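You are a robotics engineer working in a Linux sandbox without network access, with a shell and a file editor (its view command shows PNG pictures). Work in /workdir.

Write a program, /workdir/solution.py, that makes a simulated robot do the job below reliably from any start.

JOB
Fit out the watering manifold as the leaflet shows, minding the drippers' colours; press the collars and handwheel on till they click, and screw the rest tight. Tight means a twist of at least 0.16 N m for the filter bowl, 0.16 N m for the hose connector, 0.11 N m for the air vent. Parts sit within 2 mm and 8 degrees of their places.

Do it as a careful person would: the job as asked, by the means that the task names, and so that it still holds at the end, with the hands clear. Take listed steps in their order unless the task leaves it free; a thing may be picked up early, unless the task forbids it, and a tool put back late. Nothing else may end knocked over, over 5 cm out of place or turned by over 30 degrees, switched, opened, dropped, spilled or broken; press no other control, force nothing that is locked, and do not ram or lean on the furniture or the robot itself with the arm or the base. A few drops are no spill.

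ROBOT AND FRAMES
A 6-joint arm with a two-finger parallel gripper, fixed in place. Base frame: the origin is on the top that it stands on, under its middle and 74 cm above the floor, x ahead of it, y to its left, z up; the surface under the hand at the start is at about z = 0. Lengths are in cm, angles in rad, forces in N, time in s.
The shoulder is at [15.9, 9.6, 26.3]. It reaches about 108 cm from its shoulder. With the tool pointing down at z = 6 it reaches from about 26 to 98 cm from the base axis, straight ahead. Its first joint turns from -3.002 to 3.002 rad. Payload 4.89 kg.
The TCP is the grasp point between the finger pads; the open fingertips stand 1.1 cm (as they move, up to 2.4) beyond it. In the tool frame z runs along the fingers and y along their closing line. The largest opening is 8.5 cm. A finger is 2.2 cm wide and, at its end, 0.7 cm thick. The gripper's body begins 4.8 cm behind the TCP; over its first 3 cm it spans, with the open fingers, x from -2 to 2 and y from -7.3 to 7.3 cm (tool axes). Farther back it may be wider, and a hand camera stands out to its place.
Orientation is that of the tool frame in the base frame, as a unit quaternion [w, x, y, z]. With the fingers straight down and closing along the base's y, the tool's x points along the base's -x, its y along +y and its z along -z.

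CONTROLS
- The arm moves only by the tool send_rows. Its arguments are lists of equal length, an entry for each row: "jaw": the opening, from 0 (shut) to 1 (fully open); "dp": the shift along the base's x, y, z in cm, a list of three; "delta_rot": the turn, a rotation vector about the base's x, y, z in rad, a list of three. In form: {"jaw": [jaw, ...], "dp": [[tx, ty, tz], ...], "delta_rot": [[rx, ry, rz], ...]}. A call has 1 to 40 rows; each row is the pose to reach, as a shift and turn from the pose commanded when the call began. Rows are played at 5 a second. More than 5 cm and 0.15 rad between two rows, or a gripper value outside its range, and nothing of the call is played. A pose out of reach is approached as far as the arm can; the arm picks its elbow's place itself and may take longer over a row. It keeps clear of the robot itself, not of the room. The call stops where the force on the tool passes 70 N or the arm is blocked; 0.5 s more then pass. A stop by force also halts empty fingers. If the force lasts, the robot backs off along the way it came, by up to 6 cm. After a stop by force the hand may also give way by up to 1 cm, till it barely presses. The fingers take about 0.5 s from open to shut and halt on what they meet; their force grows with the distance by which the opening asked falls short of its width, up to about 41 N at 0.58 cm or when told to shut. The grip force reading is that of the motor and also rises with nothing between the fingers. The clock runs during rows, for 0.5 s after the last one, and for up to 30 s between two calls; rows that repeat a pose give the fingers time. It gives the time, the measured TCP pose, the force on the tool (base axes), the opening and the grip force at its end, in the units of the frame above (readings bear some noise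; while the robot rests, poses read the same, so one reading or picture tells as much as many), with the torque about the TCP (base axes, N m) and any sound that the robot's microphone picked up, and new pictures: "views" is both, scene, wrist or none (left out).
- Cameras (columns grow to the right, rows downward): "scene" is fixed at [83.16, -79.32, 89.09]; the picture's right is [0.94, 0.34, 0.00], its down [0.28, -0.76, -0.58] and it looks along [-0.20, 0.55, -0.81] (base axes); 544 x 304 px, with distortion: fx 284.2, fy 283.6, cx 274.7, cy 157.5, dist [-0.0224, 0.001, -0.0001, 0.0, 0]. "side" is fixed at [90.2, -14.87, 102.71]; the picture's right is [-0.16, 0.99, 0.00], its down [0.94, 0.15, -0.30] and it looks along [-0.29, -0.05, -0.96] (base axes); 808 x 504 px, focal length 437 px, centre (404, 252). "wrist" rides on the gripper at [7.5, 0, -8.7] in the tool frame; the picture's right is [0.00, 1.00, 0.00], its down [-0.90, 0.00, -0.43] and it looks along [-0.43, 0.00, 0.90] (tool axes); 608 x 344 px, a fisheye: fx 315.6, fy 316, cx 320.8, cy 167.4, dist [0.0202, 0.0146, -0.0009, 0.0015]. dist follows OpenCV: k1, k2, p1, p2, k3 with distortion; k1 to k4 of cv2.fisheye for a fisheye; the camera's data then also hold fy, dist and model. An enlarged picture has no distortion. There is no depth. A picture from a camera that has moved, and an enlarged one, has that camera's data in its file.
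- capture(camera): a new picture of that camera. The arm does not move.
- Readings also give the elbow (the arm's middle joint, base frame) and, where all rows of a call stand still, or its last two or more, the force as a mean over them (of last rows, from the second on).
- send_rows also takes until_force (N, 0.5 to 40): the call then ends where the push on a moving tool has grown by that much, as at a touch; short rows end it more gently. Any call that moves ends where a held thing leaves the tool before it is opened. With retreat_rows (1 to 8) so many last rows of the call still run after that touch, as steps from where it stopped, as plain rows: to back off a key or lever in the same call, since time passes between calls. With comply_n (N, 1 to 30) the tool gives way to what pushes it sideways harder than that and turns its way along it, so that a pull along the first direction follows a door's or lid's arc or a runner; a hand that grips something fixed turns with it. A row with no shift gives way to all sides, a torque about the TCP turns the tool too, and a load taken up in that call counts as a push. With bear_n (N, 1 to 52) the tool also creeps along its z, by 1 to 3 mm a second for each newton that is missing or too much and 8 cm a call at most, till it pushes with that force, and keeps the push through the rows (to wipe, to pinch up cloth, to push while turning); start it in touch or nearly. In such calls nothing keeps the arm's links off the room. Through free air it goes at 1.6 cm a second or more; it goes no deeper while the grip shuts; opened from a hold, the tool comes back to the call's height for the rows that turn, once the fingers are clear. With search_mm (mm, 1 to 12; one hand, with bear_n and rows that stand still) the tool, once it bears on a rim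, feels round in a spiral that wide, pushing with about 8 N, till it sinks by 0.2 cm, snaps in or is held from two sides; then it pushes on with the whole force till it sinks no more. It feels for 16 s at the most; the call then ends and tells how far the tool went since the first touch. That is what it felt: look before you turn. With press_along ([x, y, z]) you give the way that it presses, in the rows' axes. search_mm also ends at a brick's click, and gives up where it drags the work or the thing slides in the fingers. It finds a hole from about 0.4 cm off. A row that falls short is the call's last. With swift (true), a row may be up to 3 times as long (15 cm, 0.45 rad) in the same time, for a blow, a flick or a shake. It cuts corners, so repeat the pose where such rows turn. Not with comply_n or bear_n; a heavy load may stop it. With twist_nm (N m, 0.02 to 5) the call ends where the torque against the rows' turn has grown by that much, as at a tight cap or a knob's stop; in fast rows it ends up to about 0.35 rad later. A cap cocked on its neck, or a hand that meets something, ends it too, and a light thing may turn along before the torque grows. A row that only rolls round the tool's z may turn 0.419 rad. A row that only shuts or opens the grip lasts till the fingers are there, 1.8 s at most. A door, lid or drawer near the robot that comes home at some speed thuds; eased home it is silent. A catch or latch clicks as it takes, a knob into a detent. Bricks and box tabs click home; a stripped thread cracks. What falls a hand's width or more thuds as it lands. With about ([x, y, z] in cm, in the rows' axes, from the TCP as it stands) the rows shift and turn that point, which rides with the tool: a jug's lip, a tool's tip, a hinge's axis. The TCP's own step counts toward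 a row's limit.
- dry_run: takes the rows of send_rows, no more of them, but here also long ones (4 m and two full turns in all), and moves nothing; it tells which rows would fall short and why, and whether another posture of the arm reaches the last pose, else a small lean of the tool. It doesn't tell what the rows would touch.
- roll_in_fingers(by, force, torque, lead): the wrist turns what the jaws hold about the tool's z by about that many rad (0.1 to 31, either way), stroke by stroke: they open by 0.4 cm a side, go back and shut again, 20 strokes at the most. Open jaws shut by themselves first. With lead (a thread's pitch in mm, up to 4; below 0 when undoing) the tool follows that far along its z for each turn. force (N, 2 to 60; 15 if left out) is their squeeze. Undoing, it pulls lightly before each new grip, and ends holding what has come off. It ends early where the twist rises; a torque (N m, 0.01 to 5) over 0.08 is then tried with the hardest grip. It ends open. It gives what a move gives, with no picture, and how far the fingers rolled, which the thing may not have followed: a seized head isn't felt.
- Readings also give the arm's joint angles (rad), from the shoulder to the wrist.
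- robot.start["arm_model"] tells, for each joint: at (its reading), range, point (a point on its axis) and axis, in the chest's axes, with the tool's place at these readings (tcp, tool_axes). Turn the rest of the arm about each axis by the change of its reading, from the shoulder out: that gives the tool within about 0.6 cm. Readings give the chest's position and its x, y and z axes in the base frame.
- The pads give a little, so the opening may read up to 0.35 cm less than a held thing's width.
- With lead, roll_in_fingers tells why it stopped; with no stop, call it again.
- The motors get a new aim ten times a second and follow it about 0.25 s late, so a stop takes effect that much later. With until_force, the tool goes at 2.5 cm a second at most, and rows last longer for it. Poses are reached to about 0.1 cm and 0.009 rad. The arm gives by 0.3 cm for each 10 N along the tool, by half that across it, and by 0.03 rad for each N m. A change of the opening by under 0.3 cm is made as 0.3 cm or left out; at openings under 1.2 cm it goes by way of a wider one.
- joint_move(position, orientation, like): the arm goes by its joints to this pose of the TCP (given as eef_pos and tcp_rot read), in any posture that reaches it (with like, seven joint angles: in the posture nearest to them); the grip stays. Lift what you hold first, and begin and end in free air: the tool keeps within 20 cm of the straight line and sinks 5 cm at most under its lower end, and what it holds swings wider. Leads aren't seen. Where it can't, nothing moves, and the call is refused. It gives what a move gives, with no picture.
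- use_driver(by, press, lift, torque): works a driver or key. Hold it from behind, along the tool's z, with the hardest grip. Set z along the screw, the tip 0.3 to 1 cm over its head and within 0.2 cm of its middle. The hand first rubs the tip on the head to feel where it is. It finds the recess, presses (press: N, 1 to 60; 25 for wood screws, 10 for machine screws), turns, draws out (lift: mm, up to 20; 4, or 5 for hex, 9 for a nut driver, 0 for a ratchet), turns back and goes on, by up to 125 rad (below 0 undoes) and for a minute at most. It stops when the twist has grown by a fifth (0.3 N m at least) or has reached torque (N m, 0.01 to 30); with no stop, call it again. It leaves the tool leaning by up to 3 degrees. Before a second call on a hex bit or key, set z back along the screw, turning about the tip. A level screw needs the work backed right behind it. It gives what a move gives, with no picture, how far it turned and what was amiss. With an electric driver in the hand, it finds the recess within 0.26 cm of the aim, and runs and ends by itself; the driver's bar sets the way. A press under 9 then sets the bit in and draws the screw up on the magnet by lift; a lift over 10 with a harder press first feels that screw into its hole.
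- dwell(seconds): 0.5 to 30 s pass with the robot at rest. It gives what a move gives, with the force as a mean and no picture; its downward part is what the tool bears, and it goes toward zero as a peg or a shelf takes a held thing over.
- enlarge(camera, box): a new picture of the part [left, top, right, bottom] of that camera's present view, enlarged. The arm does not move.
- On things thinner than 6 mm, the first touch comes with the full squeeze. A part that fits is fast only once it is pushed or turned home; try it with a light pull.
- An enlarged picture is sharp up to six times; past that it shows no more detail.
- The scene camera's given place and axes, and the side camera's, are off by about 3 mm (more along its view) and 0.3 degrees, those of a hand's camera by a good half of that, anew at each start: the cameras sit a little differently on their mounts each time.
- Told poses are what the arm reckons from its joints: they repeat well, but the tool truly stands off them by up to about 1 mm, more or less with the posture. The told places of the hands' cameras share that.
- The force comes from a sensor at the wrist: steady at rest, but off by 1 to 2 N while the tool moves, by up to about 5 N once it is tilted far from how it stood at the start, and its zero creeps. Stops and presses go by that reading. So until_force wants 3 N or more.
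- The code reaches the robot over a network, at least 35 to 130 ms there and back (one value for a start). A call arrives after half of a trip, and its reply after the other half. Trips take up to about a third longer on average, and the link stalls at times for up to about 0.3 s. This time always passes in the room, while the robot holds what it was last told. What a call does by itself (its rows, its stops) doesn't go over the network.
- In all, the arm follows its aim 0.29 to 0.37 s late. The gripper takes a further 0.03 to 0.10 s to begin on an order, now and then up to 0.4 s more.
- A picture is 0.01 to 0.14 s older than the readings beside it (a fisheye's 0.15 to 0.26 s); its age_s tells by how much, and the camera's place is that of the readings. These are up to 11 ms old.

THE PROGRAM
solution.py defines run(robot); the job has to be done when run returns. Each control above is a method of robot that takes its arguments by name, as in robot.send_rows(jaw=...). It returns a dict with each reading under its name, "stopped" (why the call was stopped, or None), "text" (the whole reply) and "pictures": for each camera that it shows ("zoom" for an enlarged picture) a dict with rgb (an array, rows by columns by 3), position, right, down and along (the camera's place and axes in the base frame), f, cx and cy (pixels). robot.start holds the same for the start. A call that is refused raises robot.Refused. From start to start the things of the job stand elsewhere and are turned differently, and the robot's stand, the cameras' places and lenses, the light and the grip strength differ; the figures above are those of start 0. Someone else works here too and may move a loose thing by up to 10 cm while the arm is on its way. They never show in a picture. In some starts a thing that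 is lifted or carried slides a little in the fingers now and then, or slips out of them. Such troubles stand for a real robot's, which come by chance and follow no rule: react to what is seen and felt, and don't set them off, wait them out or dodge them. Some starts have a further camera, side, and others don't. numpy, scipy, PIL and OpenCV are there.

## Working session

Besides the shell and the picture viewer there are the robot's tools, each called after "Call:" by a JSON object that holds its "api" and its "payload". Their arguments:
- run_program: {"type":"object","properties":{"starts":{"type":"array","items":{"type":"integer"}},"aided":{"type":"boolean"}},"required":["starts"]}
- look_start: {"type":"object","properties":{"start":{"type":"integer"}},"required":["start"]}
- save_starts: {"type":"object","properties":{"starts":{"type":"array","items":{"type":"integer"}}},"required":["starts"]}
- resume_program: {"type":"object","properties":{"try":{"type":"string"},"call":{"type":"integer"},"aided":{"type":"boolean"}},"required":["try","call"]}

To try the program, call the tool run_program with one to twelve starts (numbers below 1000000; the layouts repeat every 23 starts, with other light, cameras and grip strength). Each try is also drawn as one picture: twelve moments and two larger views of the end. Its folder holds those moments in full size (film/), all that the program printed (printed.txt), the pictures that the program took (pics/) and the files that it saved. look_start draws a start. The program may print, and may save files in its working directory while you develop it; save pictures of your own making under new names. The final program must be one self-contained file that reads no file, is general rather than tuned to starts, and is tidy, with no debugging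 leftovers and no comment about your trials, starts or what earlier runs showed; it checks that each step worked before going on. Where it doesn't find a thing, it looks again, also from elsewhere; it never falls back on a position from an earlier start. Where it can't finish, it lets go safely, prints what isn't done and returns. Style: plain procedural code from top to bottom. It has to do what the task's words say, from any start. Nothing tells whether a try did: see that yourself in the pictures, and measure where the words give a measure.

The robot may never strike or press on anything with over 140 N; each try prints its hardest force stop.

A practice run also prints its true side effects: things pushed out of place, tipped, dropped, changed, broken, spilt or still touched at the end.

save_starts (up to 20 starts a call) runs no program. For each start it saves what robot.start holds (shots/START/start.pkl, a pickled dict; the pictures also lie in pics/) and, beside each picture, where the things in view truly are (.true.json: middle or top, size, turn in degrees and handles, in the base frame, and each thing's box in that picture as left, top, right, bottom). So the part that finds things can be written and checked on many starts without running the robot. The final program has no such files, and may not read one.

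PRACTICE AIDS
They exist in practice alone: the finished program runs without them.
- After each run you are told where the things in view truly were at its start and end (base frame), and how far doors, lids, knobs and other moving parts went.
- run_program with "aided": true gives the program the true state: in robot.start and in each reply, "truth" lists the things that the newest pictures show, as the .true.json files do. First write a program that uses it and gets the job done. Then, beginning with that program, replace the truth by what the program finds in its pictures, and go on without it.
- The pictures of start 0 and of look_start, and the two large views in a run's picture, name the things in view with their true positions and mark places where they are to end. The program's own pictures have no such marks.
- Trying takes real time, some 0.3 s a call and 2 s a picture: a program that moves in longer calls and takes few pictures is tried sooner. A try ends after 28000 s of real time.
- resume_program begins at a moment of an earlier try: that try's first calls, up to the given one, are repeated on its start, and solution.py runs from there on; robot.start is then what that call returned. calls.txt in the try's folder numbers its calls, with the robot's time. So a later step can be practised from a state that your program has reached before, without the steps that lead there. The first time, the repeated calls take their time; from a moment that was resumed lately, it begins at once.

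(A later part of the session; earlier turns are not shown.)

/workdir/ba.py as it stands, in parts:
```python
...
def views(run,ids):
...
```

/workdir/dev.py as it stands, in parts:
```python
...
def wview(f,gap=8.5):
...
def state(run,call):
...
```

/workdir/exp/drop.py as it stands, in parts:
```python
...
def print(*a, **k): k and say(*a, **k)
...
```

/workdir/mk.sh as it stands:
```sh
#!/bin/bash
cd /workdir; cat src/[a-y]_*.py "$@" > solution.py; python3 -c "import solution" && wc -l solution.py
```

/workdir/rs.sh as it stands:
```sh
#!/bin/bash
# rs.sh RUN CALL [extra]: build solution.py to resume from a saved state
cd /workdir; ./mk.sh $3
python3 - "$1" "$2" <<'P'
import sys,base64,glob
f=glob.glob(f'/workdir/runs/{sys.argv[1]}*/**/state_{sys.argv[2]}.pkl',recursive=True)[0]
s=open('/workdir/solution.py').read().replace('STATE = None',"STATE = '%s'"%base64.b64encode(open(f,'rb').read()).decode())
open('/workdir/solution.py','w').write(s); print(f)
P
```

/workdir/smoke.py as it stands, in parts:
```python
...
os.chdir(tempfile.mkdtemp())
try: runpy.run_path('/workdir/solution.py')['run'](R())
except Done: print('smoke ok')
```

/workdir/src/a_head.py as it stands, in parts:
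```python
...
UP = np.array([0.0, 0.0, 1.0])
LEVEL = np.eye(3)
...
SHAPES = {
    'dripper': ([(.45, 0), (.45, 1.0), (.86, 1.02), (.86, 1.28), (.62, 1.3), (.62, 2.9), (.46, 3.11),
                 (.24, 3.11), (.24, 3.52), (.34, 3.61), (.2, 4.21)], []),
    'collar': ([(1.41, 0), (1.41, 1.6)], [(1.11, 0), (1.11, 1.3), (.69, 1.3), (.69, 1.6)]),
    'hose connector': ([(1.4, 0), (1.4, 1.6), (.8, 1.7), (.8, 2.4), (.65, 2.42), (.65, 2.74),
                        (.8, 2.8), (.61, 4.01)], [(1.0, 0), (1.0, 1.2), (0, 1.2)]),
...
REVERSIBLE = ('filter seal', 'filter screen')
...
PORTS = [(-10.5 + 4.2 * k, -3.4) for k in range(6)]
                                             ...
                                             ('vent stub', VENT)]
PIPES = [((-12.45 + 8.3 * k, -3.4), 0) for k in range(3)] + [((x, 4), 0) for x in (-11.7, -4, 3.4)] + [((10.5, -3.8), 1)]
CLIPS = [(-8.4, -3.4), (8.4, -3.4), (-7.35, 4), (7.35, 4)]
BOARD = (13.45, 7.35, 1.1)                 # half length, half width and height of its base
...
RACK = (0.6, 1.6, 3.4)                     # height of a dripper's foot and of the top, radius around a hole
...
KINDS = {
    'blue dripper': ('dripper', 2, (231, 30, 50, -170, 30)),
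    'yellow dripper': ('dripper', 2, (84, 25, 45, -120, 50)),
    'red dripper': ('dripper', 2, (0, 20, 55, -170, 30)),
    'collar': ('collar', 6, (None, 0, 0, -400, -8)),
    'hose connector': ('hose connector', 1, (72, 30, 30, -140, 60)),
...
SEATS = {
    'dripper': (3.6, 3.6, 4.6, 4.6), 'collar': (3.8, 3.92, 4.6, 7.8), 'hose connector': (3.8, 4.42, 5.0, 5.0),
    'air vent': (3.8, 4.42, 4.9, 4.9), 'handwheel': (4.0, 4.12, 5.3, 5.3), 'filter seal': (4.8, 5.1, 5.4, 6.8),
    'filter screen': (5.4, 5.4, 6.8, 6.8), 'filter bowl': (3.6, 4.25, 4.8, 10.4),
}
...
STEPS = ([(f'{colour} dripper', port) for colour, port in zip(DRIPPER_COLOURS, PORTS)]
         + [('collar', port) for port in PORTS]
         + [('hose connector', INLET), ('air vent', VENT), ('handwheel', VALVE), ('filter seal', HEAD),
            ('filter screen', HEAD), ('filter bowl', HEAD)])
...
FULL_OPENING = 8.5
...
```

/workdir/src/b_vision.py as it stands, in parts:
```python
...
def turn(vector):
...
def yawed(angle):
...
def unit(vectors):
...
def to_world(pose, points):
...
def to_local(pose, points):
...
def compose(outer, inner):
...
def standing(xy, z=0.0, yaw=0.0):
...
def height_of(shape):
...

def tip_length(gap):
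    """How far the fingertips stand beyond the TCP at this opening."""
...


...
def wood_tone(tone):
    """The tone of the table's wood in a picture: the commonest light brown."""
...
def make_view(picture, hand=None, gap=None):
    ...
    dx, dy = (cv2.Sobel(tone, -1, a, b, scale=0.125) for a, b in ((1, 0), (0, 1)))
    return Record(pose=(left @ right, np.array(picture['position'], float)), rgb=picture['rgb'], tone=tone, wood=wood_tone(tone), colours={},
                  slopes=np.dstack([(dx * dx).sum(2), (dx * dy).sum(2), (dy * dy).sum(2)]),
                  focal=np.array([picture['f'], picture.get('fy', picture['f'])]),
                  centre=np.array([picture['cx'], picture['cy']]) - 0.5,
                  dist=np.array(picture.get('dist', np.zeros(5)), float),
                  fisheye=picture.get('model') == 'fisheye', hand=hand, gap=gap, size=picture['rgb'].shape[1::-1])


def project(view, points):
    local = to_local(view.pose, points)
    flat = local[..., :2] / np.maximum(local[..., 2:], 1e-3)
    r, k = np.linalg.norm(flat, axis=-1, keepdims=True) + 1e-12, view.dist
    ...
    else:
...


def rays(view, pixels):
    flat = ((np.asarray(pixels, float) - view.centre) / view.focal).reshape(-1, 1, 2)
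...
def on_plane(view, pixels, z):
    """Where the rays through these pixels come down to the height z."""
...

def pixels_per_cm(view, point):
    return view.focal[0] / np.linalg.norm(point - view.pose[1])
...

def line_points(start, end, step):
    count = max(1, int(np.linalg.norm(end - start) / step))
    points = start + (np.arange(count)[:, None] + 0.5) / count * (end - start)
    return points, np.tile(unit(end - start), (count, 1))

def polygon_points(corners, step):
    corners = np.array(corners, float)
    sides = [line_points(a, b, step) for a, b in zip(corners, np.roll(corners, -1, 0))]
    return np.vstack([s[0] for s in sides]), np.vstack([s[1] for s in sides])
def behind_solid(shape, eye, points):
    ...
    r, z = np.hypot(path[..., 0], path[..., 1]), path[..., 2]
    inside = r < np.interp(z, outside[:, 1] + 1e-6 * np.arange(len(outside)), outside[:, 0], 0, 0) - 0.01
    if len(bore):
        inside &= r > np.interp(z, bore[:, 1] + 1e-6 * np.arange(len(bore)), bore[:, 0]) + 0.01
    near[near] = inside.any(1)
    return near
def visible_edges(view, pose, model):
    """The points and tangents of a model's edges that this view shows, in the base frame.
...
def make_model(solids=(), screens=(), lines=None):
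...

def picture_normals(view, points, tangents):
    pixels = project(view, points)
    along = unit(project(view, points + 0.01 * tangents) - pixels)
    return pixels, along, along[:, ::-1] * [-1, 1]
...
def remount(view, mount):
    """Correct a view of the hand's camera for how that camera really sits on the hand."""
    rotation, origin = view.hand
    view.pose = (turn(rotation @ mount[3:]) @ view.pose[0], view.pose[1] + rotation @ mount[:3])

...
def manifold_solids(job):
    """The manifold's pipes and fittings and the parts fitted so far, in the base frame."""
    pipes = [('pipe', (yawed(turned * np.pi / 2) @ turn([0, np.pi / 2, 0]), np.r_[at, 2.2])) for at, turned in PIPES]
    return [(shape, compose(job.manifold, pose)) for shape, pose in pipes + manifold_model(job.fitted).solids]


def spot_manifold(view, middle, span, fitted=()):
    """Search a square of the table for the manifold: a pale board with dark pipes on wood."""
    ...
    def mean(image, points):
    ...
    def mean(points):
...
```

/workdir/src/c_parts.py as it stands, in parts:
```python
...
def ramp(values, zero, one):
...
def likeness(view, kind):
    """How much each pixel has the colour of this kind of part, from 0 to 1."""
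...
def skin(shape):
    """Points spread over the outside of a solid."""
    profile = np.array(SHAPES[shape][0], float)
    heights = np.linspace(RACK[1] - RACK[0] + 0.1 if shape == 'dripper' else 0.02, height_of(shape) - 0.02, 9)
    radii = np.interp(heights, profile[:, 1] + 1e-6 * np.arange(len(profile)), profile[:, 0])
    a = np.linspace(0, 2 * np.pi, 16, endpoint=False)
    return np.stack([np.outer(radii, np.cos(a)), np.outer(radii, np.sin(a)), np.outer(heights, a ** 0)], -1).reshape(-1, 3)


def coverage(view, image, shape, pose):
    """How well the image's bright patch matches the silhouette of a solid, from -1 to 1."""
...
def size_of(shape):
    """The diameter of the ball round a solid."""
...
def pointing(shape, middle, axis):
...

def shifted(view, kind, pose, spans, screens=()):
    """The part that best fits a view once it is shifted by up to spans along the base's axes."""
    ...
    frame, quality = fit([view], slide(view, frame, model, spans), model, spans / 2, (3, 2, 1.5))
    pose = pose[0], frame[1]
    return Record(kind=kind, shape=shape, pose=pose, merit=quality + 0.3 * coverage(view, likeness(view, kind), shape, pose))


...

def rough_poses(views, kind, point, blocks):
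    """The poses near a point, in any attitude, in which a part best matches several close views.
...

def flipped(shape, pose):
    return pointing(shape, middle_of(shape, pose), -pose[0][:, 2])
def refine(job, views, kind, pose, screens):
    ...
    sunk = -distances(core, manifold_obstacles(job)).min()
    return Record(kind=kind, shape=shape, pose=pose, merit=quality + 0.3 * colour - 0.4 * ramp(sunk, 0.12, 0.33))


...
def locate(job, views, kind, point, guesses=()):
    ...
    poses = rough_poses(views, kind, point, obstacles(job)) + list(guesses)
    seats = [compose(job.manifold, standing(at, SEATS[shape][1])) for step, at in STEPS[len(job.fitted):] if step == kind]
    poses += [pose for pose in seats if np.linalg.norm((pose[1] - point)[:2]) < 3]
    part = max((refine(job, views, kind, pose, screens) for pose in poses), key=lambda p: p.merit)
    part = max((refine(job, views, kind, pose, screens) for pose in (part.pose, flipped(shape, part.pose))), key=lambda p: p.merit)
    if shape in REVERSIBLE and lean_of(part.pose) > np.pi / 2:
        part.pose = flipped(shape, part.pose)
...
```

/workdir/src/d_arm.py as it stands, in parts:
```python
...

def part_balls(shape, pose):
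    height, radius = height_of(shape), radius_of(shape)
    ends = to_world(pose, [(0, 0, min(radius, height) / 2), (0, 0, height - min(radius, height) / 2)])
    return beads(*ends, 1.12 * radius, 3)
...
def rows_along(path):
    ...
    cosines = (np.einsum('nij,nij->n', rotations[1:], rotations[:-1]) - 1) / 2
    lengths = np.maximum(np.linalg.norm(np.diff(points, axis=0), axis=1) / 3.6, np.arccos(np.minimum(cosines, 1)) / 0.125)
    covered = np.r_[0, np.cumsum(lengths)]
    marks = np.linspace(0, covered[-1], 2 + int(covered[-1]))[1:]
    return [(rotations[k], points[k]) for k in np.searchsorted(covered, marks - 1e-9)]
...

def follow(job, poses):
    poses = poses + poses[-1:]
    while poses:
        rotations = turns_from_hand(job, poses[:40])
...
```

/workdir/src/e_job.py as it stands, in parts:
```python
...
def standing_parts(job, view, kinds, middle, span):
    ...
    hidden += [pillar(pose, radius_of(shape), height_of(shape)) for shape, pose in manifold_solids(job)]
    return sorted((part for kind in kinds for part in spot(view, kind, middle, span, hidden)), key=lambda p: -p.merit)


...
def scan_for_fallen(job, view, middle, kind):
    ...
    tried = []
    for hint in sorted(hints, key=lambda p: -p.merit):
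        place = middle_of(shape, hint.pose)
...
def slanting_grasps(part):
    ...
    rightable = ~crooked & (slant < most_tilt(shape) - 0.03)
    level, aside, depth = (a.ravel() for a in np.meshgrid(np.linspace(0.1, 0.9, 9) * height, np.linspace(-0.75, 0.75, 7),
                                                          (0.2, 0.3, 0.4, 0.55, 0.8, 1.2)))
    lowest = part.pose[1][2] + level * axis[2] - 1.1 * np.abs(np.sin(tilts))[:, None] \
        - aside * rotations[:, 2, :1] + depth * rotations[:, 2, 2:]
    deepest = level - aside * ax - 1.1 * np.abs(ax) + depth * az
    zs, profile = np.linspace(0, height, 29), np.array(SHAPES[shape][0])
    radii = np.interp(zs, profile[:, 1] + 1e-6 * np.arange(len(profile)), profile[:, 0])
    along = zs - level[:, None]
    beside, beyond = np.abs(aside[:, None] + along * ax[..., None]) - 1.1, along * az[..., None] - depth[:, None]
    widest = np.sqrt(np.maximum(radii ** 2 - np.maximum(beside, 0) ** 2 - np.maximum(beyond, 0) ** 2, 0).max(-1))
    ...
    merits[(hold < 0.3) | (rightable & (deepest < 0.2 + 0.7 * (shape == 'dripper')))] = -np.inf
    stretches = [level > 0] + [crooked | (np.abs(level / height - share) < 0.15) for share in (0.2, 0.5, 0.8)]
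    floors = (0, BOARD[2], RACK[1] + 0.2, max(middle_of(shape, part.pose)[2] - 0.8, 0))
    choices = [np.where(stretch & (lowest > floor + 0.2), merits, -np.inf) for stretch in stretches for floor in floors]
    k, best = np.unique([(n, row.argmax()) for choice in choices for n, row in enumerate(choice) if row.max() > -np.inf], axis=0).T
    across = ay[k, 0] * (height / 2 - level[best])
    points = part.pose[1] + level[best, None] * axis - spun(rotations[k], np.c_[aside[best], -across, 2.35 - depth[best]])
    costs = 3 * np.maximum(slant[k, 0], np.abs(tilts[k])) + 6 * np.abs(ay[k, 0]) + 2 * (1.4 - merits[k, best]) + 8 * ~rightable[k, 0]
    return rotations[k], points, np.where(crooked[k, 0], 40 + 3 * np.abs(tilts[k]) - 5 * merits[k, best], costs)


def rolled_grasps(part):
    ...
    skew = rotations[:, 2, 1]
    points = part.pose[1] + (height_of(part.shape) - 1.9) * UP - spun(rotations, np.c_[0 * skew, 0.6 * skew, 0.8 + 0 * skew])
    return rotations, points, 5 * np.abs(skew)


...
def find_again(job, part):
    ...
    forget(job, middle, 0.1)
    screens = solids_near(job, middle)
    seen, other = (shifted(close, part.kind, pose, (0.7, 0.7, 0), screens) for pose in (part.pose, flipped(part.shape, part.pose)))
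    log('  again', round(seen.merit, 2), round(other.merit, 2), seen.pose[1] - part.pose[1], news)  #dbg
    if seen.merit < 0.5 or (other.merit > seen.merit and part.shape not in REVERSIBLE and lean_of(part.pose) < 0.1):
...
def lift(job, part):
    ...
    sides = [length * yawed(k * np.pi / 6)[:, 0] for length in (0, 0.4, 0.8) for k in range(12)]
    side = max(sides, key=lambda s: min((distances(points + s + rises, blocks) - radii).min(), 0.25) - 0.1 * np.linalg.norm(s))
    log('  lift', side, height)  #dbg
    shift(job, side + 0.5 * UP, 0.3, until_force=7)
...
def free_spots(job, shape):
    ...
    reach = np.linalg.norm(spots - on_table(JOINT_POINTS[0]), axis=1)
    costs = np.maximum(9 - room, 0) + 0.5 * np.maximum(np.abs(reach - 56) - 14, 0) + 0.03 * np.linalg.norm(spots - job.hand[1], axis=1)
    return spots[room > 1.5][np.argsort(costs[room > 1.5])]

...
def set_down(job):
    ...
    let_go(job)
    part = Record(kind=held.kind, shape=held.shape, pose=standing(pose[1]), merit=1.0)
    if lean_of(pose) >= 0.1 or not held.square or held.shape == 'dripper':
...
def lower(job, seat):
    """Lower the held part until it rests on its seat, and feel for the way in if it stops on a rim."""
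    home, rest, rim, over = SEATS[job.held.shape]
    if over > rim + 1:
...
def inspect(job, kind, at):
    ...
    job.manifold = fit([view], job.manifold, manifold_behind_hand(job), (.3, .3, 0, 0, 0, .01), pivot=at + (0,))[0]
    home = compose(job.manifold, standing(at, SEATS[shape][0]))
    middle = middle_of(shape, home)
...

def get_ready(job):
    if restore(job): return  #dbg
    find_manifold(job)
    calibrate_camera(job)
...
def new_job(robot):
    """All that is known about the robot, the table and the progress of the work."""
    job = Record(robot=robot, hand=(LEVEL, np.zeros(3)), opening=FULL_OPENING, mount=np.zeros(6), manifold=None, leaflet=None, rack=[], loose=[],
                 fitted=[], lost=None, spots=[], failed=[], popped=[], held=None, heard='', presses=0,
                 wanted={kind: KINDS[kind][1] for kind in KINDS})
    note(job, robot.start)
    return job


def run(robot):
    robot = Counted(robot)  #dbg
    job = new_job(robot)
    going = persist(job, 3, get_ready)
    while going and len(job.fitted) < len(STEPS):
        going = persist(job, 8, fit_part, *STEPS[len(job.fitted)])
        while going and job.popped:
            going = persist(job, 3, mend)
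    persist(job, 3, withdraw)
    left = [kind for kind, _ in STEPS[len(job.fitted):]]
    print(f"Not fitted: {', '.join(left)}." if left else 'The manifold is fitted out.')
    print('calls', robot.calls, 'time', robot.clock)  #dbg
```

```bash
cd /workdir && python3 - <<'EOF'
def sub(f, a, b):
    s = open(f).read()
    assert s.count(a) == 1, (f, a, s.count(a))
    open(f, 'w').write(s.replace(a, b))
A, D, E, C, B, F = 'src/a_head.py', 'src/d_arm.py', 'src/e_job.py', 'src/c_parts.py', 'src/b_vision.py', 'src/f_dbg.py'
sub(A, '''PIPES = [((-12.45 + 8.3 * k, -3.4), 0) for k in range(3)] + [((x, 4), 0) for x in (-11.7, -4, 3.4)] + [((10.5, -3.8), 1)]
''', '''PIPES = ([((x, -3.4), 0) for x in (-12.45, -4.15, 4.15)] + [((x, 4), 0) for x in (-11.7, -4, 3.4)]
         + [((10.5, -3.8), np.pi / 2)])    # where each length of pipe begins, and its yaw
''')
sub(B, '''    pipes = [('pipe', (yawed(turned * np.pi / 2) @ turn([0, np.pi / 2, 0]), np.r_[at, 2.2])) for at, turned in PIPES]
''', '''    pipes = [('pipe', (yawed(yaw) @ turn([0, np.pi / 2, 0]), np.r_[at, 2.2])) for at, yaw in PIPES]
''')
sub(B, '''    return Record(pose=(left @ right, np.array(picture['position'], float)), rgb=picture['rgb'], tone=tone, wood=wood_tone(tone), colours={},
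                  slopes=np.dstack([(dx * dx).sum(2), (dx * dy).sum(2), (dy * dy).sum(2)]),
                  focal=np.array([picture['f'], picture.get('fy', picture['f'])]),
                  centre=np.array([picture['cx'], picture['cy']]) - 0.5,
                  dist=np.array(picture.get('dist', np.zeros(5)), float),
                  fisheye=picture.get('model') == 'fisheye', hand=hand, gap=gap, size=picture['rgb'].shape[1::-1])
''', '''    return Record(pose=(left @ right, np.array(picture['position'], float)), hand=hand, gap=gap,
                  tone=tone, wood=wood_tone(tone), colours={}, size=tone.shape[1::-1],
                  slopes=np.dstack([(dx * dx).sum(2), (dx * dy).sum(2), (dy * dy).sum(2)]),
                  focal=np.array([picture['f'], picture.get('fy', picture['f'])]),
                  centre=np.array([picture['cx'], picture['cy']]) - 0.5,
                  dist=np.array(picture.get('dist', np.zeros(5)), float), fisheye=picture.get('model') == 'fisheye')
''')
sub(B, '''def tip_length(gap):''', '''def radii_at(profile, heights, beyond=None):
    """A profile's radius at these heights; beyond is the radius below and above it."""
    r, z = np.array(profile, float).T
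    return np.interp(heights, z + 1e-6 * np.arange(len(z)), r, beyond, beyond)


def tip_length(gap):''')
sub(B, '''    inside = r < np.interp(z, outside[:, 1] + 1e-6 * np.arange(len(outside)), outside[:, 0], 0, 0) - 0.01
    if len(bore):
        inside &= r > np.interp(z, bore[:, 1] + 1e-6 * np.arange(len(bore)), bore[:, 0]) + 0.01
''', '''    inside = r < radii_at(outside, z, 0) - 0.01
    if len(bore):
        inside &= r > radii_at(bore, z) + 0.01
''')
sub(C, '''    profile = np.array(SHAPES[shape][0], float)
    heights = np.linspace(RACK[1] - RACK[0] + 0.1 if shape == 'dripper' else 0.02, height_of(shape) - 0.02, 9)
    radii = np.interp(heights, profile[:, 1] + 1e-6 * np.arange(len(profile)), profile[:, 0])
    a = np.linspace(0, 2 * np.pi, 16, endpoint=False)
    return np.stack([np.outer(radii, np.cos(a)), np.outer(radii, np.sin(a)), np.outer(heights, a ** 0)], -1).reshape(-1, 3)
''', '''    heights = np.linspace(RACK[1] - RACK[0] + 0.1 if shape == 'dripper' else 0.02, height_of(shape) - 0.02, 9)
    a, z = (grid.ravel() for grid in np.meshgrid(np.linspace(0, 2 * np.pi, 16, endpoint=False), heights))
    r = radii_at(SHAPES[shape][0], z)
    return np.c_[r * np.cos(a), r * np.sin(a), z]
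''')
sub(C, '''    pose = pose[0], frame[1]
    return Record(kind=kind, shape=shape, pose=pose, merit=quality + 0.3 * coverage(view, likeness(view, kind), shape, pose))
''', '''    pose = pose[0], frame[1]
    return make_part(kind, pose, quality + 0.3 * coverage(view, likeness(view, kind), shape, pose))
''')
sub(C, '''def shifted(view, kind''', '''def make_part(kind, pose, merit):
    """A loose part as it has been seen; merit tells how well it has matched the pictures."""
    return Record(kind=kind, shape=KINDS[kind][0], pose=pose, merit=merit)


def best_first(parts):
    return sorted(parts, key=lambda part: -part.merit)


def shifted(view, kind''')
sub(C, '''    return Record(kind=kind, shape=shape, pose=pose, merit=quality + 0.3 * colour - 0.4 * ramp(sunk, 0.12, 0.33))
''', '''    return make_part(kind, pose, quality + 0.3 * colour - 0.4 * ramp(sunk, 0.12, 0.33))
''')
s = open(C).read()
i, j = s.index('def rough_poses('), s.index('def flipped(')
s = s[:i] + '''def attitude_scores(view, kind, point, axes, middles):
    """How well a close view matches a part, for each direction of its axis and each place of its middle
    near a point. For each direction, the part's outline and colour are laid over the view at all shifts."""
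    shape, nominal = KINDS[kind][0], np.r_[point[:2], 2.0]
    model, core = make_model([(shape, standing((0, 0)))]), 0.85 * skin(shape)[::7] + 0.075 * height_of(shape) * UP
    shrink = pixels_per_cm(view, nominal) * size_of(shape) / 40
    layers = np.pad(evidence(view, kind, shrink), ((0, 0), (40, 40), (40, 40)))
    cells = np.clip(np.rint((project(view, middles) + 0.5) / shrink - 0.5).astype(int), 0, layers.shape[1] - 81)
    low, extent = cells.min(0), np.ptp(cells, axis=0) + 1
    windows = np.lib.stride_tricks.sliding_window_view(layers, extent[::-1], (1, 2))
    zoom = np.rint(14 * to_local(view.pose, nominal)[2] / to_local(view.pose, middles)[:, 2]).astype(int)
    zooms, zoom = np.unique(zoom, return_inverse=True)
    bare = Record(**{**vars(view), 'hand': None, 'size': (3000, 3000)})
    scores = np.zeros((len(axes), len(middles)), np.float32)
    for axis, score in zip(axes, scores):
        pose = pointing(shape, nominal, axis)
        points, tangents = visible_edges(bare, pose, model)
        if len(points) < 8:
            continue
        keep = np.linspace(0, len(points) - 1, 60).astype(int)
        pixels, _, normals = picture_normals(view, points[keep], tangents[keep])
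        pixels = np.vstack([pixels, project(view, to_world(pose, core))]) - project(view, nominal)
        layer = np.r_[np.rint(np.arctan2(normals[:, 1], normals[:, 0]) * 8 / np.pi).astype(int) % 8, [8] * len(core)]
        x, y = (np.clip(np.rint(pixels / shrink * zooms[:, None, None] / 14), -40, 40).astype(int) + 40 + low).T
        score += windows[layer[:, None], y, x].mean(0)[zoom, cells[:, 1] - low[1], cells[:, 0] - low[0]]
    return scores


def rough_poses(views, kind, point, blocks):
    """The poses near a point, in any attitude and close to some support, in which a part best matches
    several close views."""
    shape = KINDS[kind][0]
    size, bore = size_of(shape), min([r for r, _ in SHAPES[shape][1]] or [0])
    across, heights = np.arange(-3, 3.01, size / 30), np.arange(0.4, 7.5, size / 30)
    middles = np.stack(np.meshgrid(point[0] + across, point[1] + across, heights), -1).reshape(-1, 3)
    room = np.minimum(distances(middles, blocks), middles[:, 2])
    middles = middles[(room > 0.25 - 1.2 * bore) & (room < size / 2 + 0.3)]
    if len(middles) == 0:
        return [standing(point)]
    rise, around = np.linspace(-1, 1, 400), np.arange(400) * 2.39996
    axes = np.c_[np.sqrt(1 - rise ** 2) * np.cos(around), np.sqrt(1 - rise ** 2) * np.sin(around), rise]
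    axes = axes[200:] if shape in REVERSIBLE else axes
    scores = sum(attitude_scores(view, kind, point, axes, middles) for view in views)
    best, found = scores.argmax(1), []
    for k in np.argsort(-scores.max(1)):
        if all(axes[k] @ axis < 0.9 or np.linalg.norm(middles[best[k]] - middle) > 0.8 for middle, axis in found):
            found.append((middles[best[k]], axes[k]))
    return [pointing(shape, middle, axis) for middle, axis in found[:6]]


''' + s[j:]
open(C, 'w').write(s)
sub(C, '''    seats = [compose(job.manifold, standing(at, SEATS[shape][1])) for step, at in STEPS[len(job.fitted):] if step == kind]
''', '''    seats = [on_seat(job, at, SEATS[shape][1]) for step, at in STEPS[len(job.fitted):] if step == kind]
''')
sub(B, '''def spot_manifold(view''', '''def on_seat(job, at, height=0.0):
    """The pose of a part that stands at this place of the manifold."""
    return compose(job.manifold, standing(at, height))


def spot_manifold(view''')
sub(E, "home = compose(job.manifold, standing(at, SEATS[shape][0]))", "home = on_seat(job, at, SEATS[shape][0])")
sub(C, '''    part = max((refine(job, views, kind, pose, screens) for pose in poses), key=lambda p: p.merit)
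    part = max((refine(job, views, kind, pose, screens) for pose in (part.pose, flipped(shape, part.pose))), key=lambda p: p.merit)
''', '''    best = best_first(refine(job, views, kind, pose, screens) for pose in poses)[0].pose
    part = best_first(refine(job, views, kind, pose, screens) for pose in (best, flipped(shape, best)))[0]
''')
sub(D, '''    lengths = np.maximum(np.linalg.norm(np.diff(points, axis=0), axis=1) / 3.6, np.arccos(np.minimum(cosines, 1)) / 0.125)
    covered = np.r_[0, np.cumsum(lengths)]
''', '''    shifts, angles = np.linalg.norm(np.diff(points, axis=0), axis=1), np.arccos(np.minimum(cosines, 1))
    covered = np.r_[0, np.cumsum(np.maximum(shifts / 3.6, angles / 0.125))]
''')
sub(E, '''    return sorted((part for kind in kinds for part in spot(view, kind, middle, span, hidden)), key=lambda p: -p.merit)
''', '''    return best_first(part for kind in kinds for part in spot(view, kind, middle, span, hidden))
''')
sub(E, "for hint in sorted(hints, key=lambda p: -p.merit):", "for hint in best_first(hints):")
sub(E, "part = Record(kind=held.kind, shape=held.shape, pose=standing(pose[1]), merit=1.0)", "part = make_part(held.kind, standing(pose[1]), 1.0)")
sub(E, '''    level, aside, depth = (a.ravel() for a in np.meshgrid(np.linspace(0.1, 0.9, 9) * height, np.linspace(-0.75, 0.75, 7),
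                                                          (0.2, 0.3, 0.4, 0.55, 0.8, 1.2)))
    lowest = part.pose[1][2] + level * axis[2] - 1.1 * np.abs(np.sin(tilts))[:, None] \\
        - aside * rotations[:, 2, :1] + depth * rotations[:, 2, 2:]
''', '''    # Where the pads may lie: at a level of the part, aside from its axis, and with the tips that deep.
    level, aside, depth = (a.ravel() for a in np.meshgrid(
        np.linspace(0.1, 0.9, 9) * height, np.linspace(-0.75, 0.75, 7), (0.2, 0.3, 0.4, 0.55, 0.8, 1.2)))
    lowest = (part.pose[1][2] + level * axis[2] - 1.1 * np.abs(np.sin(tilts))[:, None]
              - aside * rotations[:, 2, :1] + depth * rotations[:, 2, 2:])
''')
sub(E, '''    zs, profile = np.linspace(0, height, 29), np.array(SHAPES[shape][0])
    radii = np.interp(zs, profile[:, 1] + 1e-6 * np.arange(len(profile)), profile[:, 0])
    along = zs - level[:, None]
''', '''    # How long a stretch of the part they then hold.
    zs = np.linspace(0, height, 29)
    radii, along = radii_at(SHAPES[shape][0], zs), zs - level[:, None]
''')
sub(E, '''    stretches = [level > 0] +''', '''    # For each rotation, the best place within each stretch of the part and above each floor.
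    stretches = [level > 0] +''')
sub(E, '''    choices = [np.where(stretch & (lowest > floor + 0.2), merits, -np.inf) for stretch in stretches for floor in floors]
    k, best = np.unique([(n, row.argmax()) for choice in choices for n, row in enumerate(choice) if row.max() > -np.inf], axis=0).T
    across = ay[k, 0] * (height / 2 - level[best])
    points = part.pose[1] + level[best, None] * axis - spun(rotations[k], np.c_[aside[best], -across, 2.35 - depth[best]])
    costs = 3 * np.maximum(slant[k, 0], np.abs(tilts[k])) + 6 * np.abs(ay[k, 0]) + 2 * (1.4 - merits[k, best]) + 8 * ~rightable[k, 0]
''', '''    choices = [np.where(stretch & (lowest > floor + 0.2), merits, -np.inf) for stretch in stretches for floor in floors]
    pairs = [(n, row.argmax()) for choice in choices for n, row in enumerate(choice) if row.max() > -np.inf]
    k, best = np.unique(np.array(pairs, int).reshape(-1, 2), axis=0).T
    in_hand = np.c_[aside[best], ay[k, 0] * (level[best] - height / 2), 2.35 - depth[best]]
    points = part.pose[1] + level[best, None] * axis - spun(rotations[k], in_hand)
    costs = (3 * np.maximum(slant[k, 0], np.abs(tilts[k])) + 6 * np.abs(ay[k, 0]) + 2 * (1.4 - merits[k, best])
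             + 8 * ~rightable[k, 0])
''')
sub(E, '''    points = part.pose[1] + (height_of(part.shape) - 1.9) * UP - spun(rotations, np.c_[0 * skew, 0.6 * skew, 0.8 + 0 * skew])
    return rotations, points, 5 * np.abs(skew)
''', '''    in_hand = np.outer(skew, [0, 0.6, 0]) + [0, 0, 0.8]
    return rotations, part.pose[1] + (height_of(part.shape) - 1.9) * UP - spun(rotations, in_hand), 5 * np.abs(skew)
''')
sub(E, '''    screens = solids_near(job, middle)
    seen, other = (shifted(close, part.kind, pose, (0.7, 0.7, 0), screens) for pose in (part.pose, flipped(part.shape, part.pose)))
''', '''    seen, other = (shifted(close, part.kind, pose, (0.7, 0.7, 0), solids_near(job, middle))
                   for pose in (part.pose, flipped(part.shape, part.pose)))
''')
sub(E, '''    side = max(sides, key=lambda s: min((distances(points + s + rises, blocks) - radii).min(), 0.25) - 0.1 * np.linalg.norm(s))
''', '''    rooms = [(distances(points + side + rises, blocks) - radii).min() for side in sides]
    side = sides[np.argmax(np.minimum(rooms, 0.25) - 0.1 * np.linalg.norm(sides, axis=1))]
''')
sub(E, '''    costs = np.maximum(9 - room, 0) + 0.5 * np.maximum(np.abs(reach - 56) - 14, 0) + 0.03 * np.linalg.norm(spots - job.hand[1], axis=1)
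''', '''    costs = (np.maximum(9 - room, 0) + 0.5 * np.maximum(np.abs(reach - 56) - 14, 0)
             + 0.03 * np.linalg.norm(spots - job.hand[1], axis=1))
''')
sub(E, '''    job = Record(robot=robot, hand=(LEVEL, np.zeros(3)), opening=FULL_OPENING, mount=np.zeros(6), manifold=None, leaflet=None, rack=[], loose=[],
                 fitted=[], lost=None, spots=[], failed=[], popped=[], held=None, heard='', presses=0,
                 wanted={kind: KINDS[kind][1] for kind in KINDS})
''', '''    job = Record(
        robot=robot,
        hand=(LEVEL, np.zeros(3)),
        opening=FULL_OPENING,              # as last asked for
        mount=np.zeros(6),                 # how far the hand's camera is off its told place and axes
        manifold=None,
        leaflet=None,
        rack=[],                           # where the drippers have stood
        spots=[],                          # where the other parts have stood
        loose=[],                          # the parts that are known to lie about
        wanted={kind: KINDS[kind][1] for kind in KINDS},
        held=None,                         # the part in the fingers, with its pose in the hand
        fitted=[],                         # the shapes fitted so far, with their poses on the manifold
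        lost=None,                         # where to begin looking for a part that has gone astray
        failed=[],                         # poses of the hand in which a part could not be taken
        heard='',                          # the sounds since the present part was fetched
        popped=[],                         # where the hand was when something popped loose
        presses=0)                         # how often the fingertips have pressed on the present part
''')
EOF
cat > final.sh <<'EOF'
#!/bin/bash
# build the program without any debugging line
cd /workdir; cat src/[a-y]_*.py | grep -v '#dbg' | python3 -c "
import sys,re
s=sys.stdin.read()
s=re.sub(r'\n{4,}','\n\n\n',s).rstrip()+'\n'
open('solution.py','w').write(s)"; python3 -c "import solution" && wc -l solution.py
EOF
chmod +x final.sh; ./final.sh; awk 'length > 120 {print NR": "length": "$0}' solution.py; cat > lint.py <<'EOF'
import ast, builtins, sys
src = open('/workdir/solution.py').read(); tree = ast.parse(src)
top = set()
for n in tree.body:
    if isinstance(n, (ast.FunctionDef, ast.ClassDef)): top.add(n.name)
    elif isinstance(n, ast.Assign): top |= {x.id for t in n.targets for x in ast.walk(t) if isinstance(x, ast.Name)}
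    elif isinstance(n, (ast.Import, ast.ImportFrom)): top |= {a.asname or a.name for a in n.names}
used = {x.id for x in ast.walk(tree) if isinstance(x, ast.Name) and isinstance(x.ctx, ast.Load)}
print('unused top-level:', top - used)
for f in [n for n in tree.body if isinstance(n, ast.FunctionDef)]:
    st = {x.id for x in ast.walk(f) if isinstance(x, ast.Name) and isinstance(x.ctx, ast.Store)} | {a.arg for x in ast.walk(f) if isinstance(x, ast.arguments) for a in x.args + [v for v in (x.vararg, x.kwarg) if v]} | {x.name for x in ast.walk(f) if isinstance(x, (ast.FunctionDef, ast.ExceptHandler)) and x is not f and x.name}
    ld = {x.id for x in ast.walk(f) if isinstance(x, ast.Name) and isinstance(x.ctx, ast.Load)}
    if st - ld - {'_'}: print(f.name, 'unused', st - ld - {'_'})
    if ld - st - top - set(dir(builtins)): print(f.name, 'UNDEFINED', ld - st - top - set(dir(builtins)))
    if st & top: print(f.name, 'shadows', st & top)
print('no docstring:', [f.name for f in tree.body if isinstance(f, ast.FunctionDef) and not ast.get_docstring(f) and len(f.body) > 2])
EOF
python3 lint.py; grep -n "\.rgb" src/*.py | head; ./mk.sh; python3 smoke.py; cat smoke.py | head -40
```

```text
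1952 solution.py
unused top-level: {'on_plane', 'run'}
remount unused {'origin'}
attitude_scores unused {'score'}
lower unused {'home'}
no docstring: ['project', 'rays', 'line_points', 'polygon_points', 'picture_normals', 'part_balls', 'get_ready', 'run']
2015 solution.py
smoke ok
import pickle,os,runpy,tempfile
class Done(BaseException): pass
class R:
    start=pickle.load(open('/workdir/shots/0/start.pkl','rb'))
    class Refused(Exception): pass
    def dry_run(self,**k): raise Done()
    send_rows=capture=dry_run
os.chdir(tempfile.mkdtemp())
try: runpy.run_path('/workdir/solution.py')['run'](R())
except Done: print('smoke ok')
```

```bash
cd /workdir && python3 - <<'EOF'
def sub(f, a, b):
    s = open(f).read()
    assert s.count(a) == 1, (f, a, s.count(a))
    open(f, 'w').write(s.replace(a, b))
A, D, E, C, B, F = 'src/a_head.py', 'src/d_arm.py', 'src/e_job.py', 'src/c_parts.py', 'src/b_vision.py', 'src/f_dbg.py'
s = open(B).read()
i, j = s.index('def rays('), s.index('def pixels_per_cm(')
open('devextra.py', 'w').write(s[i:j])
open(B, 'w').write(s[:i] + s[j:])
sub(B, "    rotation, origin = view.hand\n", "    rotation = view.hand[0]\n")
sub(E, "    home, rest, rim, over = SEATS[job.held.shape]", "    _, rest, rim, over = SEATS[job.held.shape]")
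sub(C, "    for axis, score in zip(axes, scores):", "    for k, axis in enumerate(axes):")
sub(C, "        score += windows", "        scores[k] = windows")
sub(B, "def project(view, points):\n", 'def project(view, points):\n    """The pixels at which a view shows these points."""\n')
sub(B, "def line_points(start, end, step):\n", 'def line_points(start, end, step):\n    """Points along a line, and its direction at each."""\n')
sub(B, "def polygon_points(corners, step):\n", 'def polygon_points(corners, step):\n    """Points along the sides of a polygon, and the side\'s direction at each."""\n')
sub(B, "def picture_normals(view, points, tangents):\n", 'def picture_normals(view, points, tangents):\n    """The pixels of outline points, and the picture\'s directions along and across the outline there."""\n')
sub(D, "def part_balls(shape, pose):\n", 'def part_balls(shape, pose):\n    """Balls that enclose a part."""\n')
sub(D, "def follow(job, poses):\n", 'def follow(job, poses):\n    """Take the hand through these poses, one in each row."""\n')
sub(E, "def get_ready(job):\n", 'def get_ready(job):\n    """Find the manifold, the leaflet and the parts."""\n')
sub(E, "def run(robot):\n", 'def run(robot):\n    """Fit the parts one by one, go clear, and tell what has been left undone."""\n')
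EOF
cat dev.py; ./mk.sh; ls runs/040_start1012/pics | grep -v json | awk -F_ '$1>=236 && $1<=290' | tr '\n' ' '; cat runs/040_start1012/pics/2[56]*zoom.json | head -c 700
```

```text
import glob,json,pickle,time,os,sys
import numpy as np,cv2
np.set_printoptions(precision=3,suppress=True,linewidth=200)
exec(''.join(open(f).read() for f in sorted(glob.glob('/workdir/src/[a-y]_*.py'))))
import cam as _cam
load=_cam.load
things,start=_cam.things,_cam.start
CT=np.array([[0,1,0],[-.9022,0,-.4313],[-.4313,0,.9022]])
def wview(f,gap=8.5):
    c=_cam.load(f);W=np.array([c['right'],c['down'],c['along']]).T;R=W@CT
    return make_view(c,(R,c['position']-R@CAMERA_AT),gap)
def draw(im,view,pose,model,col=(255,0,255),k=1):
    for p in project(view,visible_edges(view,pose,model)[0]): cv2.circle(im,(int((p[0]+.5)*k*8-4),int((p[1]+.5)*k*8-4)),5,col,-1,cv2.LINE_AA,3)
def tile(ims,cols,out='/workdir/pics/m.png',size=None):
    if size: ims=[cv2.resize(i,size,interpolation=cv2.INTER_AREA) for i in ims]
    ims=list(ims)
    while len(ims)%cols: ims.append(ims[0]*0)
    cv2.imwrite(out,np.vstack([np.hstack(ims[i:i+cols]) for i in range(0,len(ims),cols)]))
def yaw_of(p): return np.degrees(np.arctan2(p[0][1,0],p[0][0,0]))
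def state(run,call):
    f=glob.glob(f'/workdir/runs/{run}*/state_{call}.pkl')[0]
    return Record(**{'failed':[],'popped':[],**pickle.load(open(f,'rb'))})
def gview(g,mount,wide=None):
    v=make_view(g['picture'],g['hand'],g['gap']); remount(v,mount); v.wood=v.wood if wide is None else wood_tone(make_view(wide["picture"]).tone); return v
def drops(pattern='runs/02[6-9]*'):
    for f in sorted(glob.glob(f'/workdir/{pattern}/drop_*.pkl'),key=lambda f:(f.split('/')[-2],int(f.split('_')[-1][:-4]))):
        d=Record(**pickle.load(open(f,'rb'))); d.job=Record(**d.job); d.name=f.split('/')[-2][9:]+'/'+f.split('_')[-1][:-4]
        yield d
2010 solution.py
237_wrist.png 238_zoom.png 249_wrist.png 250_zoom.png 264_wrist.png 265_zoom.png 269_wrist.png 270_zoom.png 280_wrist.png 281_zoom.png 282_zoom.png 283_zoom.png 284_zoom.png 288_wrist.png 289_zoom.png {"position": [52.56, -26.87, 21.51], "right": [0.3722, 0.9282, 0.0047], "down": [0.8348, -0.3369, 0.4356], "along": [0.4058, -0.1581, -0.9002], "f": 954.3, "cx": 310.2, "cy": 150.5, "age_s": 0.227}{"position": [52.59, -26.68, 19.36], "right": [0.3728, 0.9279, -0.0051], "down": [0.8365, -0.3337, 0.4345], "along": [0.4015, -0.1662, -0.9007], "f": 1246.2, "cx": 320.0, "cy": 271.5, "age_s": 0.218}
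```

```bash
cd /workdir && sed -i "s|^def yaw_of(p): .*|exec(open('/workdir/devextra.py').read())|" dev.py && cat > t30.py <<'EOF'
from dev import *
old = {}
exec(''.join(open(f).read() for f in sorted(glob.glob('/workdir/src_bak40/[a-y]_*.py'))), old)
job = state('040_start1012', 240)
for kind, pose in (('collar', pointing('collar', np.array([50.8,-14.1,1.4]), unit(np.array([1,.3,0.])))), ('red dripper', pointing('dripper', np.array([50.8,-14.1,.7]), unit(np.array([-1,.3,0.05])))), ('filter bowl', standing((90, -30)))):
    p = make_part(kind, pose, 1)
    a, b = slanting_grasps(p), old['slanting_grasps'](p)
    print(kind, [np.abs(x - y).max() for x, y in zip(a, b)], np.abs(skin(p.shape) - old['skin'](p.shape)).max(), [np.abs(x - y).max() for x, y in zip(rolled_grasps(p), old['rolled_grasps'](p))])
views = []
for n in (250, 265, 270):
    v = wview(f'/workdir/runs/040_start1012/pics/{n}_zoom.png'); views.append(v)
for f in (locate, old['locate']):
    t = time.time(); p = f(job, views[:1], 'collar', np.array([52.0, -16, 1.4])); print(p.pose[1], p.pose[0][:, 2], p.merit, time.time() - t)
    t = time.time(); p = f(job, views[1:], 'filter screen', np.array([57.0, -12, 1.4])); print(p.pose[1], p.pose[0][:, 2], p.merit, time.time() - t)
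print(max(np.abs(a[1][1] - b[1][1]).max() + np.abs(a[1][0] - b[1][0]).max() for a, b in zip(manifold_solids(job), old['manifold_solids'](job))))
EOF
python3 t30.py
cat > exp/undo.py <<'EOF'


def run(robot):
    robot = Counted(robot)
    job = new_job(robot)
    restore(job)
    real, count = robot.inner.roll_in_fingers, [0]
    def roll(**k):
        count[0] += 1
        robot.calls += 1
        if count[0] == 1:
            r = real(**{**k, 'by': 6}); r['stopped'] = 'twist (pretended)'; return r
        r = real(**k); print({a: r.get(a) for a in ('stopped', 'fingers rolled', 'finger_gap', 'eef_pos')}); return r
    robot.roll_in_fingers = roll
    print(persist(job, 3, fit_part, *STEPS[len(job.fitted)]))
    # pull a collar loose, then mend
    at = PORTS[2]
    rotations, stops = seat_ways(job, 'collar', at, upright_grip('collar'))
    index = go_best(job, rotations, stops, np.zeros(24), hand_balls(3.8), obstacles(job), 0)
    set_opening(job, 3.8); settle(job, (rotations[index], stops[index, 1])); settle(job, (rotations[index], stops[index, 2] + 0.2 * UP))
    set_opening(job, 0)
    for k in range(3):
        r = shift(job, 0.4 * UP, 0.1); print('pull', job.force, r.get('heard'), job.hand[1])
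        if job.popped: break
    set_opening(job, 3.8); shift(job, 6 * UP, 1)
    print('popped', job.popped)
    job.popped = job.popped or [job.hand[1]]
    while job.popped:
        print(persist(job, 1, mend))
    withdraw(job)
EOF
grep "^==" runs/040_start1023/log.txt | sed -n 13,16p
```

```text
collar [np.float64(0.0), np.float64(0.0), np.float64(0.0)] 0.0 [np.float64(0.0), np.float64(0.0), np.float64(0.0)]
red dripper [np.float64(0.0), np.float64(0.0), np.float64(0.0)] 0.0 [np.float64(0.0), np.float64(0.0), np.float64(0.0)]
filter bowl [np.float64(0.0), np.float64(0.0), np.float64(0.0)] 0.0 [np.float64(0.0), np.float64(0.0), np.float64(0.0)]
[ 49.  -19.    1.2] [ 0.  0. -1.] 0.0 1.3132834434509277
[ 61.115 -14.25    0.377] [-0.509  0.26   0.821] 0.1710415359595886 0.8687496185302734
== 11 ('fit_part', 'collar') call 341 t 461.4
== 12 ('fit_part', 'hose connector') call 394 t 535.5
== 13 ('fit_part', 'air vent') call 422 t 652.3
== 14 ('fit_part', 'handwheel') call 453 t 759.4Traceback (most recent call last):
  File "/workdir/t30.py", line 13, in <module>
    t = time.time(); p = f(job, views[:1], 'collar', np.array([52.0, -16, 1.4])); print(p.pose[1], p.pose[0][:, 2], p.merit, time.time() - t)
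                         ~^^^^^^^^^^^^^^^^^^^^^^^^^^^^^^^^^^^^^^^^^^^^^^^^^^^^^^
  File "<string>", line 748, in locate
  File "<string>", line 710, in rough_poses
IndexError: index 0 is out of bounds for axis 0 with size 0
```

```bash
cd /workdir && cat > t30.py <<'EOF'
from dev import *
old = {}
exec(''.join(open(f).read() for f in sorted(glob.glob('/workdir/src_bak40/[a-y]_*.py'))), old)
job = state('040_start1012', 240)
for n in (250, 282):
    v = wview(f'/workdir/runs/040_start1012/pics/{n}_zoom.png')
    c = on_plane(v, [np.array(v.size) / 2], 1.4)[0]
    for f in (locate, old['locate']):
        t = time.time(); p = f(job, [v], 'collar', c); print(p.pose[1], p.pose[0][:, 2], p.merit, time.time() - t)
print(max(np.abs(a[1][1] - b[1][1]).max() + np.abs(a[1][0] - b[1][0]).max() for a, b in zip(manifold_solids(job), old['manifold_solids'](job))))
EOF
python3 t30.py; ./rs.sh 040_start1023 394 exp/undo.py
```

```text
[ 68.594 -29.085   3.4  ] [-0.249 -0.969 -0.013] 0.5753456169661042 4.374438047409058
[ 68.594 -29.085   3.4  ] [-0.249 -0.969 -0.013] 0.5753456169661042 4.0582709312438965
[ 61.876 -31.787  -0.824] [ 0.641 -0.495  0.587] 0.27126320999764364 3.142725706100464
[ 61.876 -31.787  -0.824] [ 0.641 -0.495  0.587] 0.27126320999764364 2.838020086288452
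1.4210854715202004e-14
2040 solution.py
/workdir/runs/040_start1023/state_394.pkl
```

Call:
{"api": "resume_program", "payload": {"try": "040_start1023", "call": 394}}

```text
start 1023: the program ran to its end; ended at 810 s after 112 calls; force stops 0; side effects: none; picture: runs/041_start1023/film.png
truly, at the start (base frame, cm): watering manifold middle [39.0, 8.8, 3.4], turned -41.0 degrees; blue dripper middle [19.7, 32.3, 2.7], turned -43.0 degrees; yellow dripper middle [16.7, 35.2, 2.7], turned -43.0 degrees; red dripper middle [13.6, 38.1, 2.7], turned -43.0 degrees; red dripper middle [16.6, 41.3, 2.7], turned -43.0 degrees; blue dripper middle [22.7, 35.6, 2.7], turned -43.0 degrees; yellow dripper middle [19.7, 38.4, 2.7], turned -43.0 degrees; filter seal middle [32.2, -15.3, 0.4], turned -59.0 degrees; filter screen middle [58.0, 8.7, 2.5], turned -9.0 degrees; locking collar middle [0.7, 17.7, 0.8], turned -19.0 degrees; locking collar middle [4.5, 26.5, 0.8], turned -69.0 degrees; locking collar middle [19.1, 16.7, 0.8], turned -34.0 degrees; locking collar middle [5.0, 39.1, 0.8], turned -23.0 degrees; locking collar middle [7.2, 32.6, 0.8], turned -55.0 degrees; locking collar middle [27.8, 23.2, 0.8], turned -79.0 degrees; filter bowl middle [66.8, 2.6, 3.9], turned -37.0 degrees
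truly, at the end (base frame, cm): watering manifold middle [39.0, 8.8, 3.4], turned -41.0 degrees; blue dripper middle [41.6, 2.1, 5.7], turned -114.0 degrees; yellow dripper middle [44.7, -0.6, 5.7], turned -114.0 degrees; red dripper middle [38.4, 4.9, 5.7], turned -115.0 degrees; red dripper middle [35.2, 7.6, 5.7], turned -116.0 degrees; blue dripper middle [28.9, 13.1, 5.7], turned -84.0 degrees; yellow dripper middle [32.0, 10.4, 5.7], turned -99.0 degrees; filter seal middle [32.2, -15.3, 0.4], turned -59.0 degrees; filter screen middle [58.0, 8.7, 2.5], turned -9.0 degrees; locking collar middle [44.7, -0.7, 4.6], turned -140.0 degrees; locking collar middle [38.4, 4.9, 4.6], turned -155.0 degrees; locking collar middle [41.6, 2.1, 4.6], turned -76.0 degrees; locking collar middle [28.9, 13.1, 4.6], turned -94.0 degrees; locking collar middle [35.2, 7.6, 4.6], turned -118.0 degrees; locking collar middle [32.1, 10.4, 4.6], turned -112.0 degrees; filter bowl middle [66.8, 2.6, 3.9], turned -37.0 degrees
{'stopped': 'it has come off its thread and is still held', 'fingers rolled': -8.552, 'finger_gap': 2.8, 'eef_pos': [33.72, 18.71, 7.7]}
Setback: the hose connector has not gone home.
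{'stopped': 'the twist at the wrist rose to the torque asked for', 'fingers rolled': 18.082, 'finger_gap': 4.12, 'eef_pos': [33.71, 18.73, 6.49]}
True
pull [  0.5   0.8 -13.5] None [35.19  7.64  6.82]
pull [ 0.3  0.7 -1. ] pop [35.11  7.65  7.54]
popped [array([35.19,  7.64,  6.82])]
True
```

```bash
cd /workdir && tail -12 runs/041_start1023/log.txt | cut -c1-160; ./mk.sh && python3 smoke.py && grep -c "STATE = None" solution.py
```

```text
  lifted 2.76 [0.015 0.    2.768] -0.0 True 0
  seat [33.799 18.745 -0.   ] 0.49 [-0.053 -0.021  0.   ] 0.33
  held [0.015 0.    2.768] [([0.05, -0.0, 2.76], -0.0, 0.93), ([0.05, -0.0, 2.76], -0.0, 0.93)] 
    push 10 686.5 [33.716 18.723  4.408] F [1.  0.7 0.6] gap 2.76 STOP 
    off [-0.038 -0.031]
    roll 756.1 [33.744 18.704  3.727] F [ 0.15  1.07 -0.58] gap 4.12 STOP {'fingers rolled': 18.082, 'strokes': 8}
  inspect [-0.013  0.03   0.009] 1.06
      heard pop 779.6
== 13 ('mend',) call 490 t 783.2
      heard snap 798.1
    push 10 798.1 [35.15  7.59  7.88] F [ 0.8  0.4 -0.6] gap 1.68 STOP 
    push 36 801.6 [35.13  7.6   7.83] F [1.9 0.9 2.1] gap 1.68 STOP 
2010 solution.py
smoke ok
1
```

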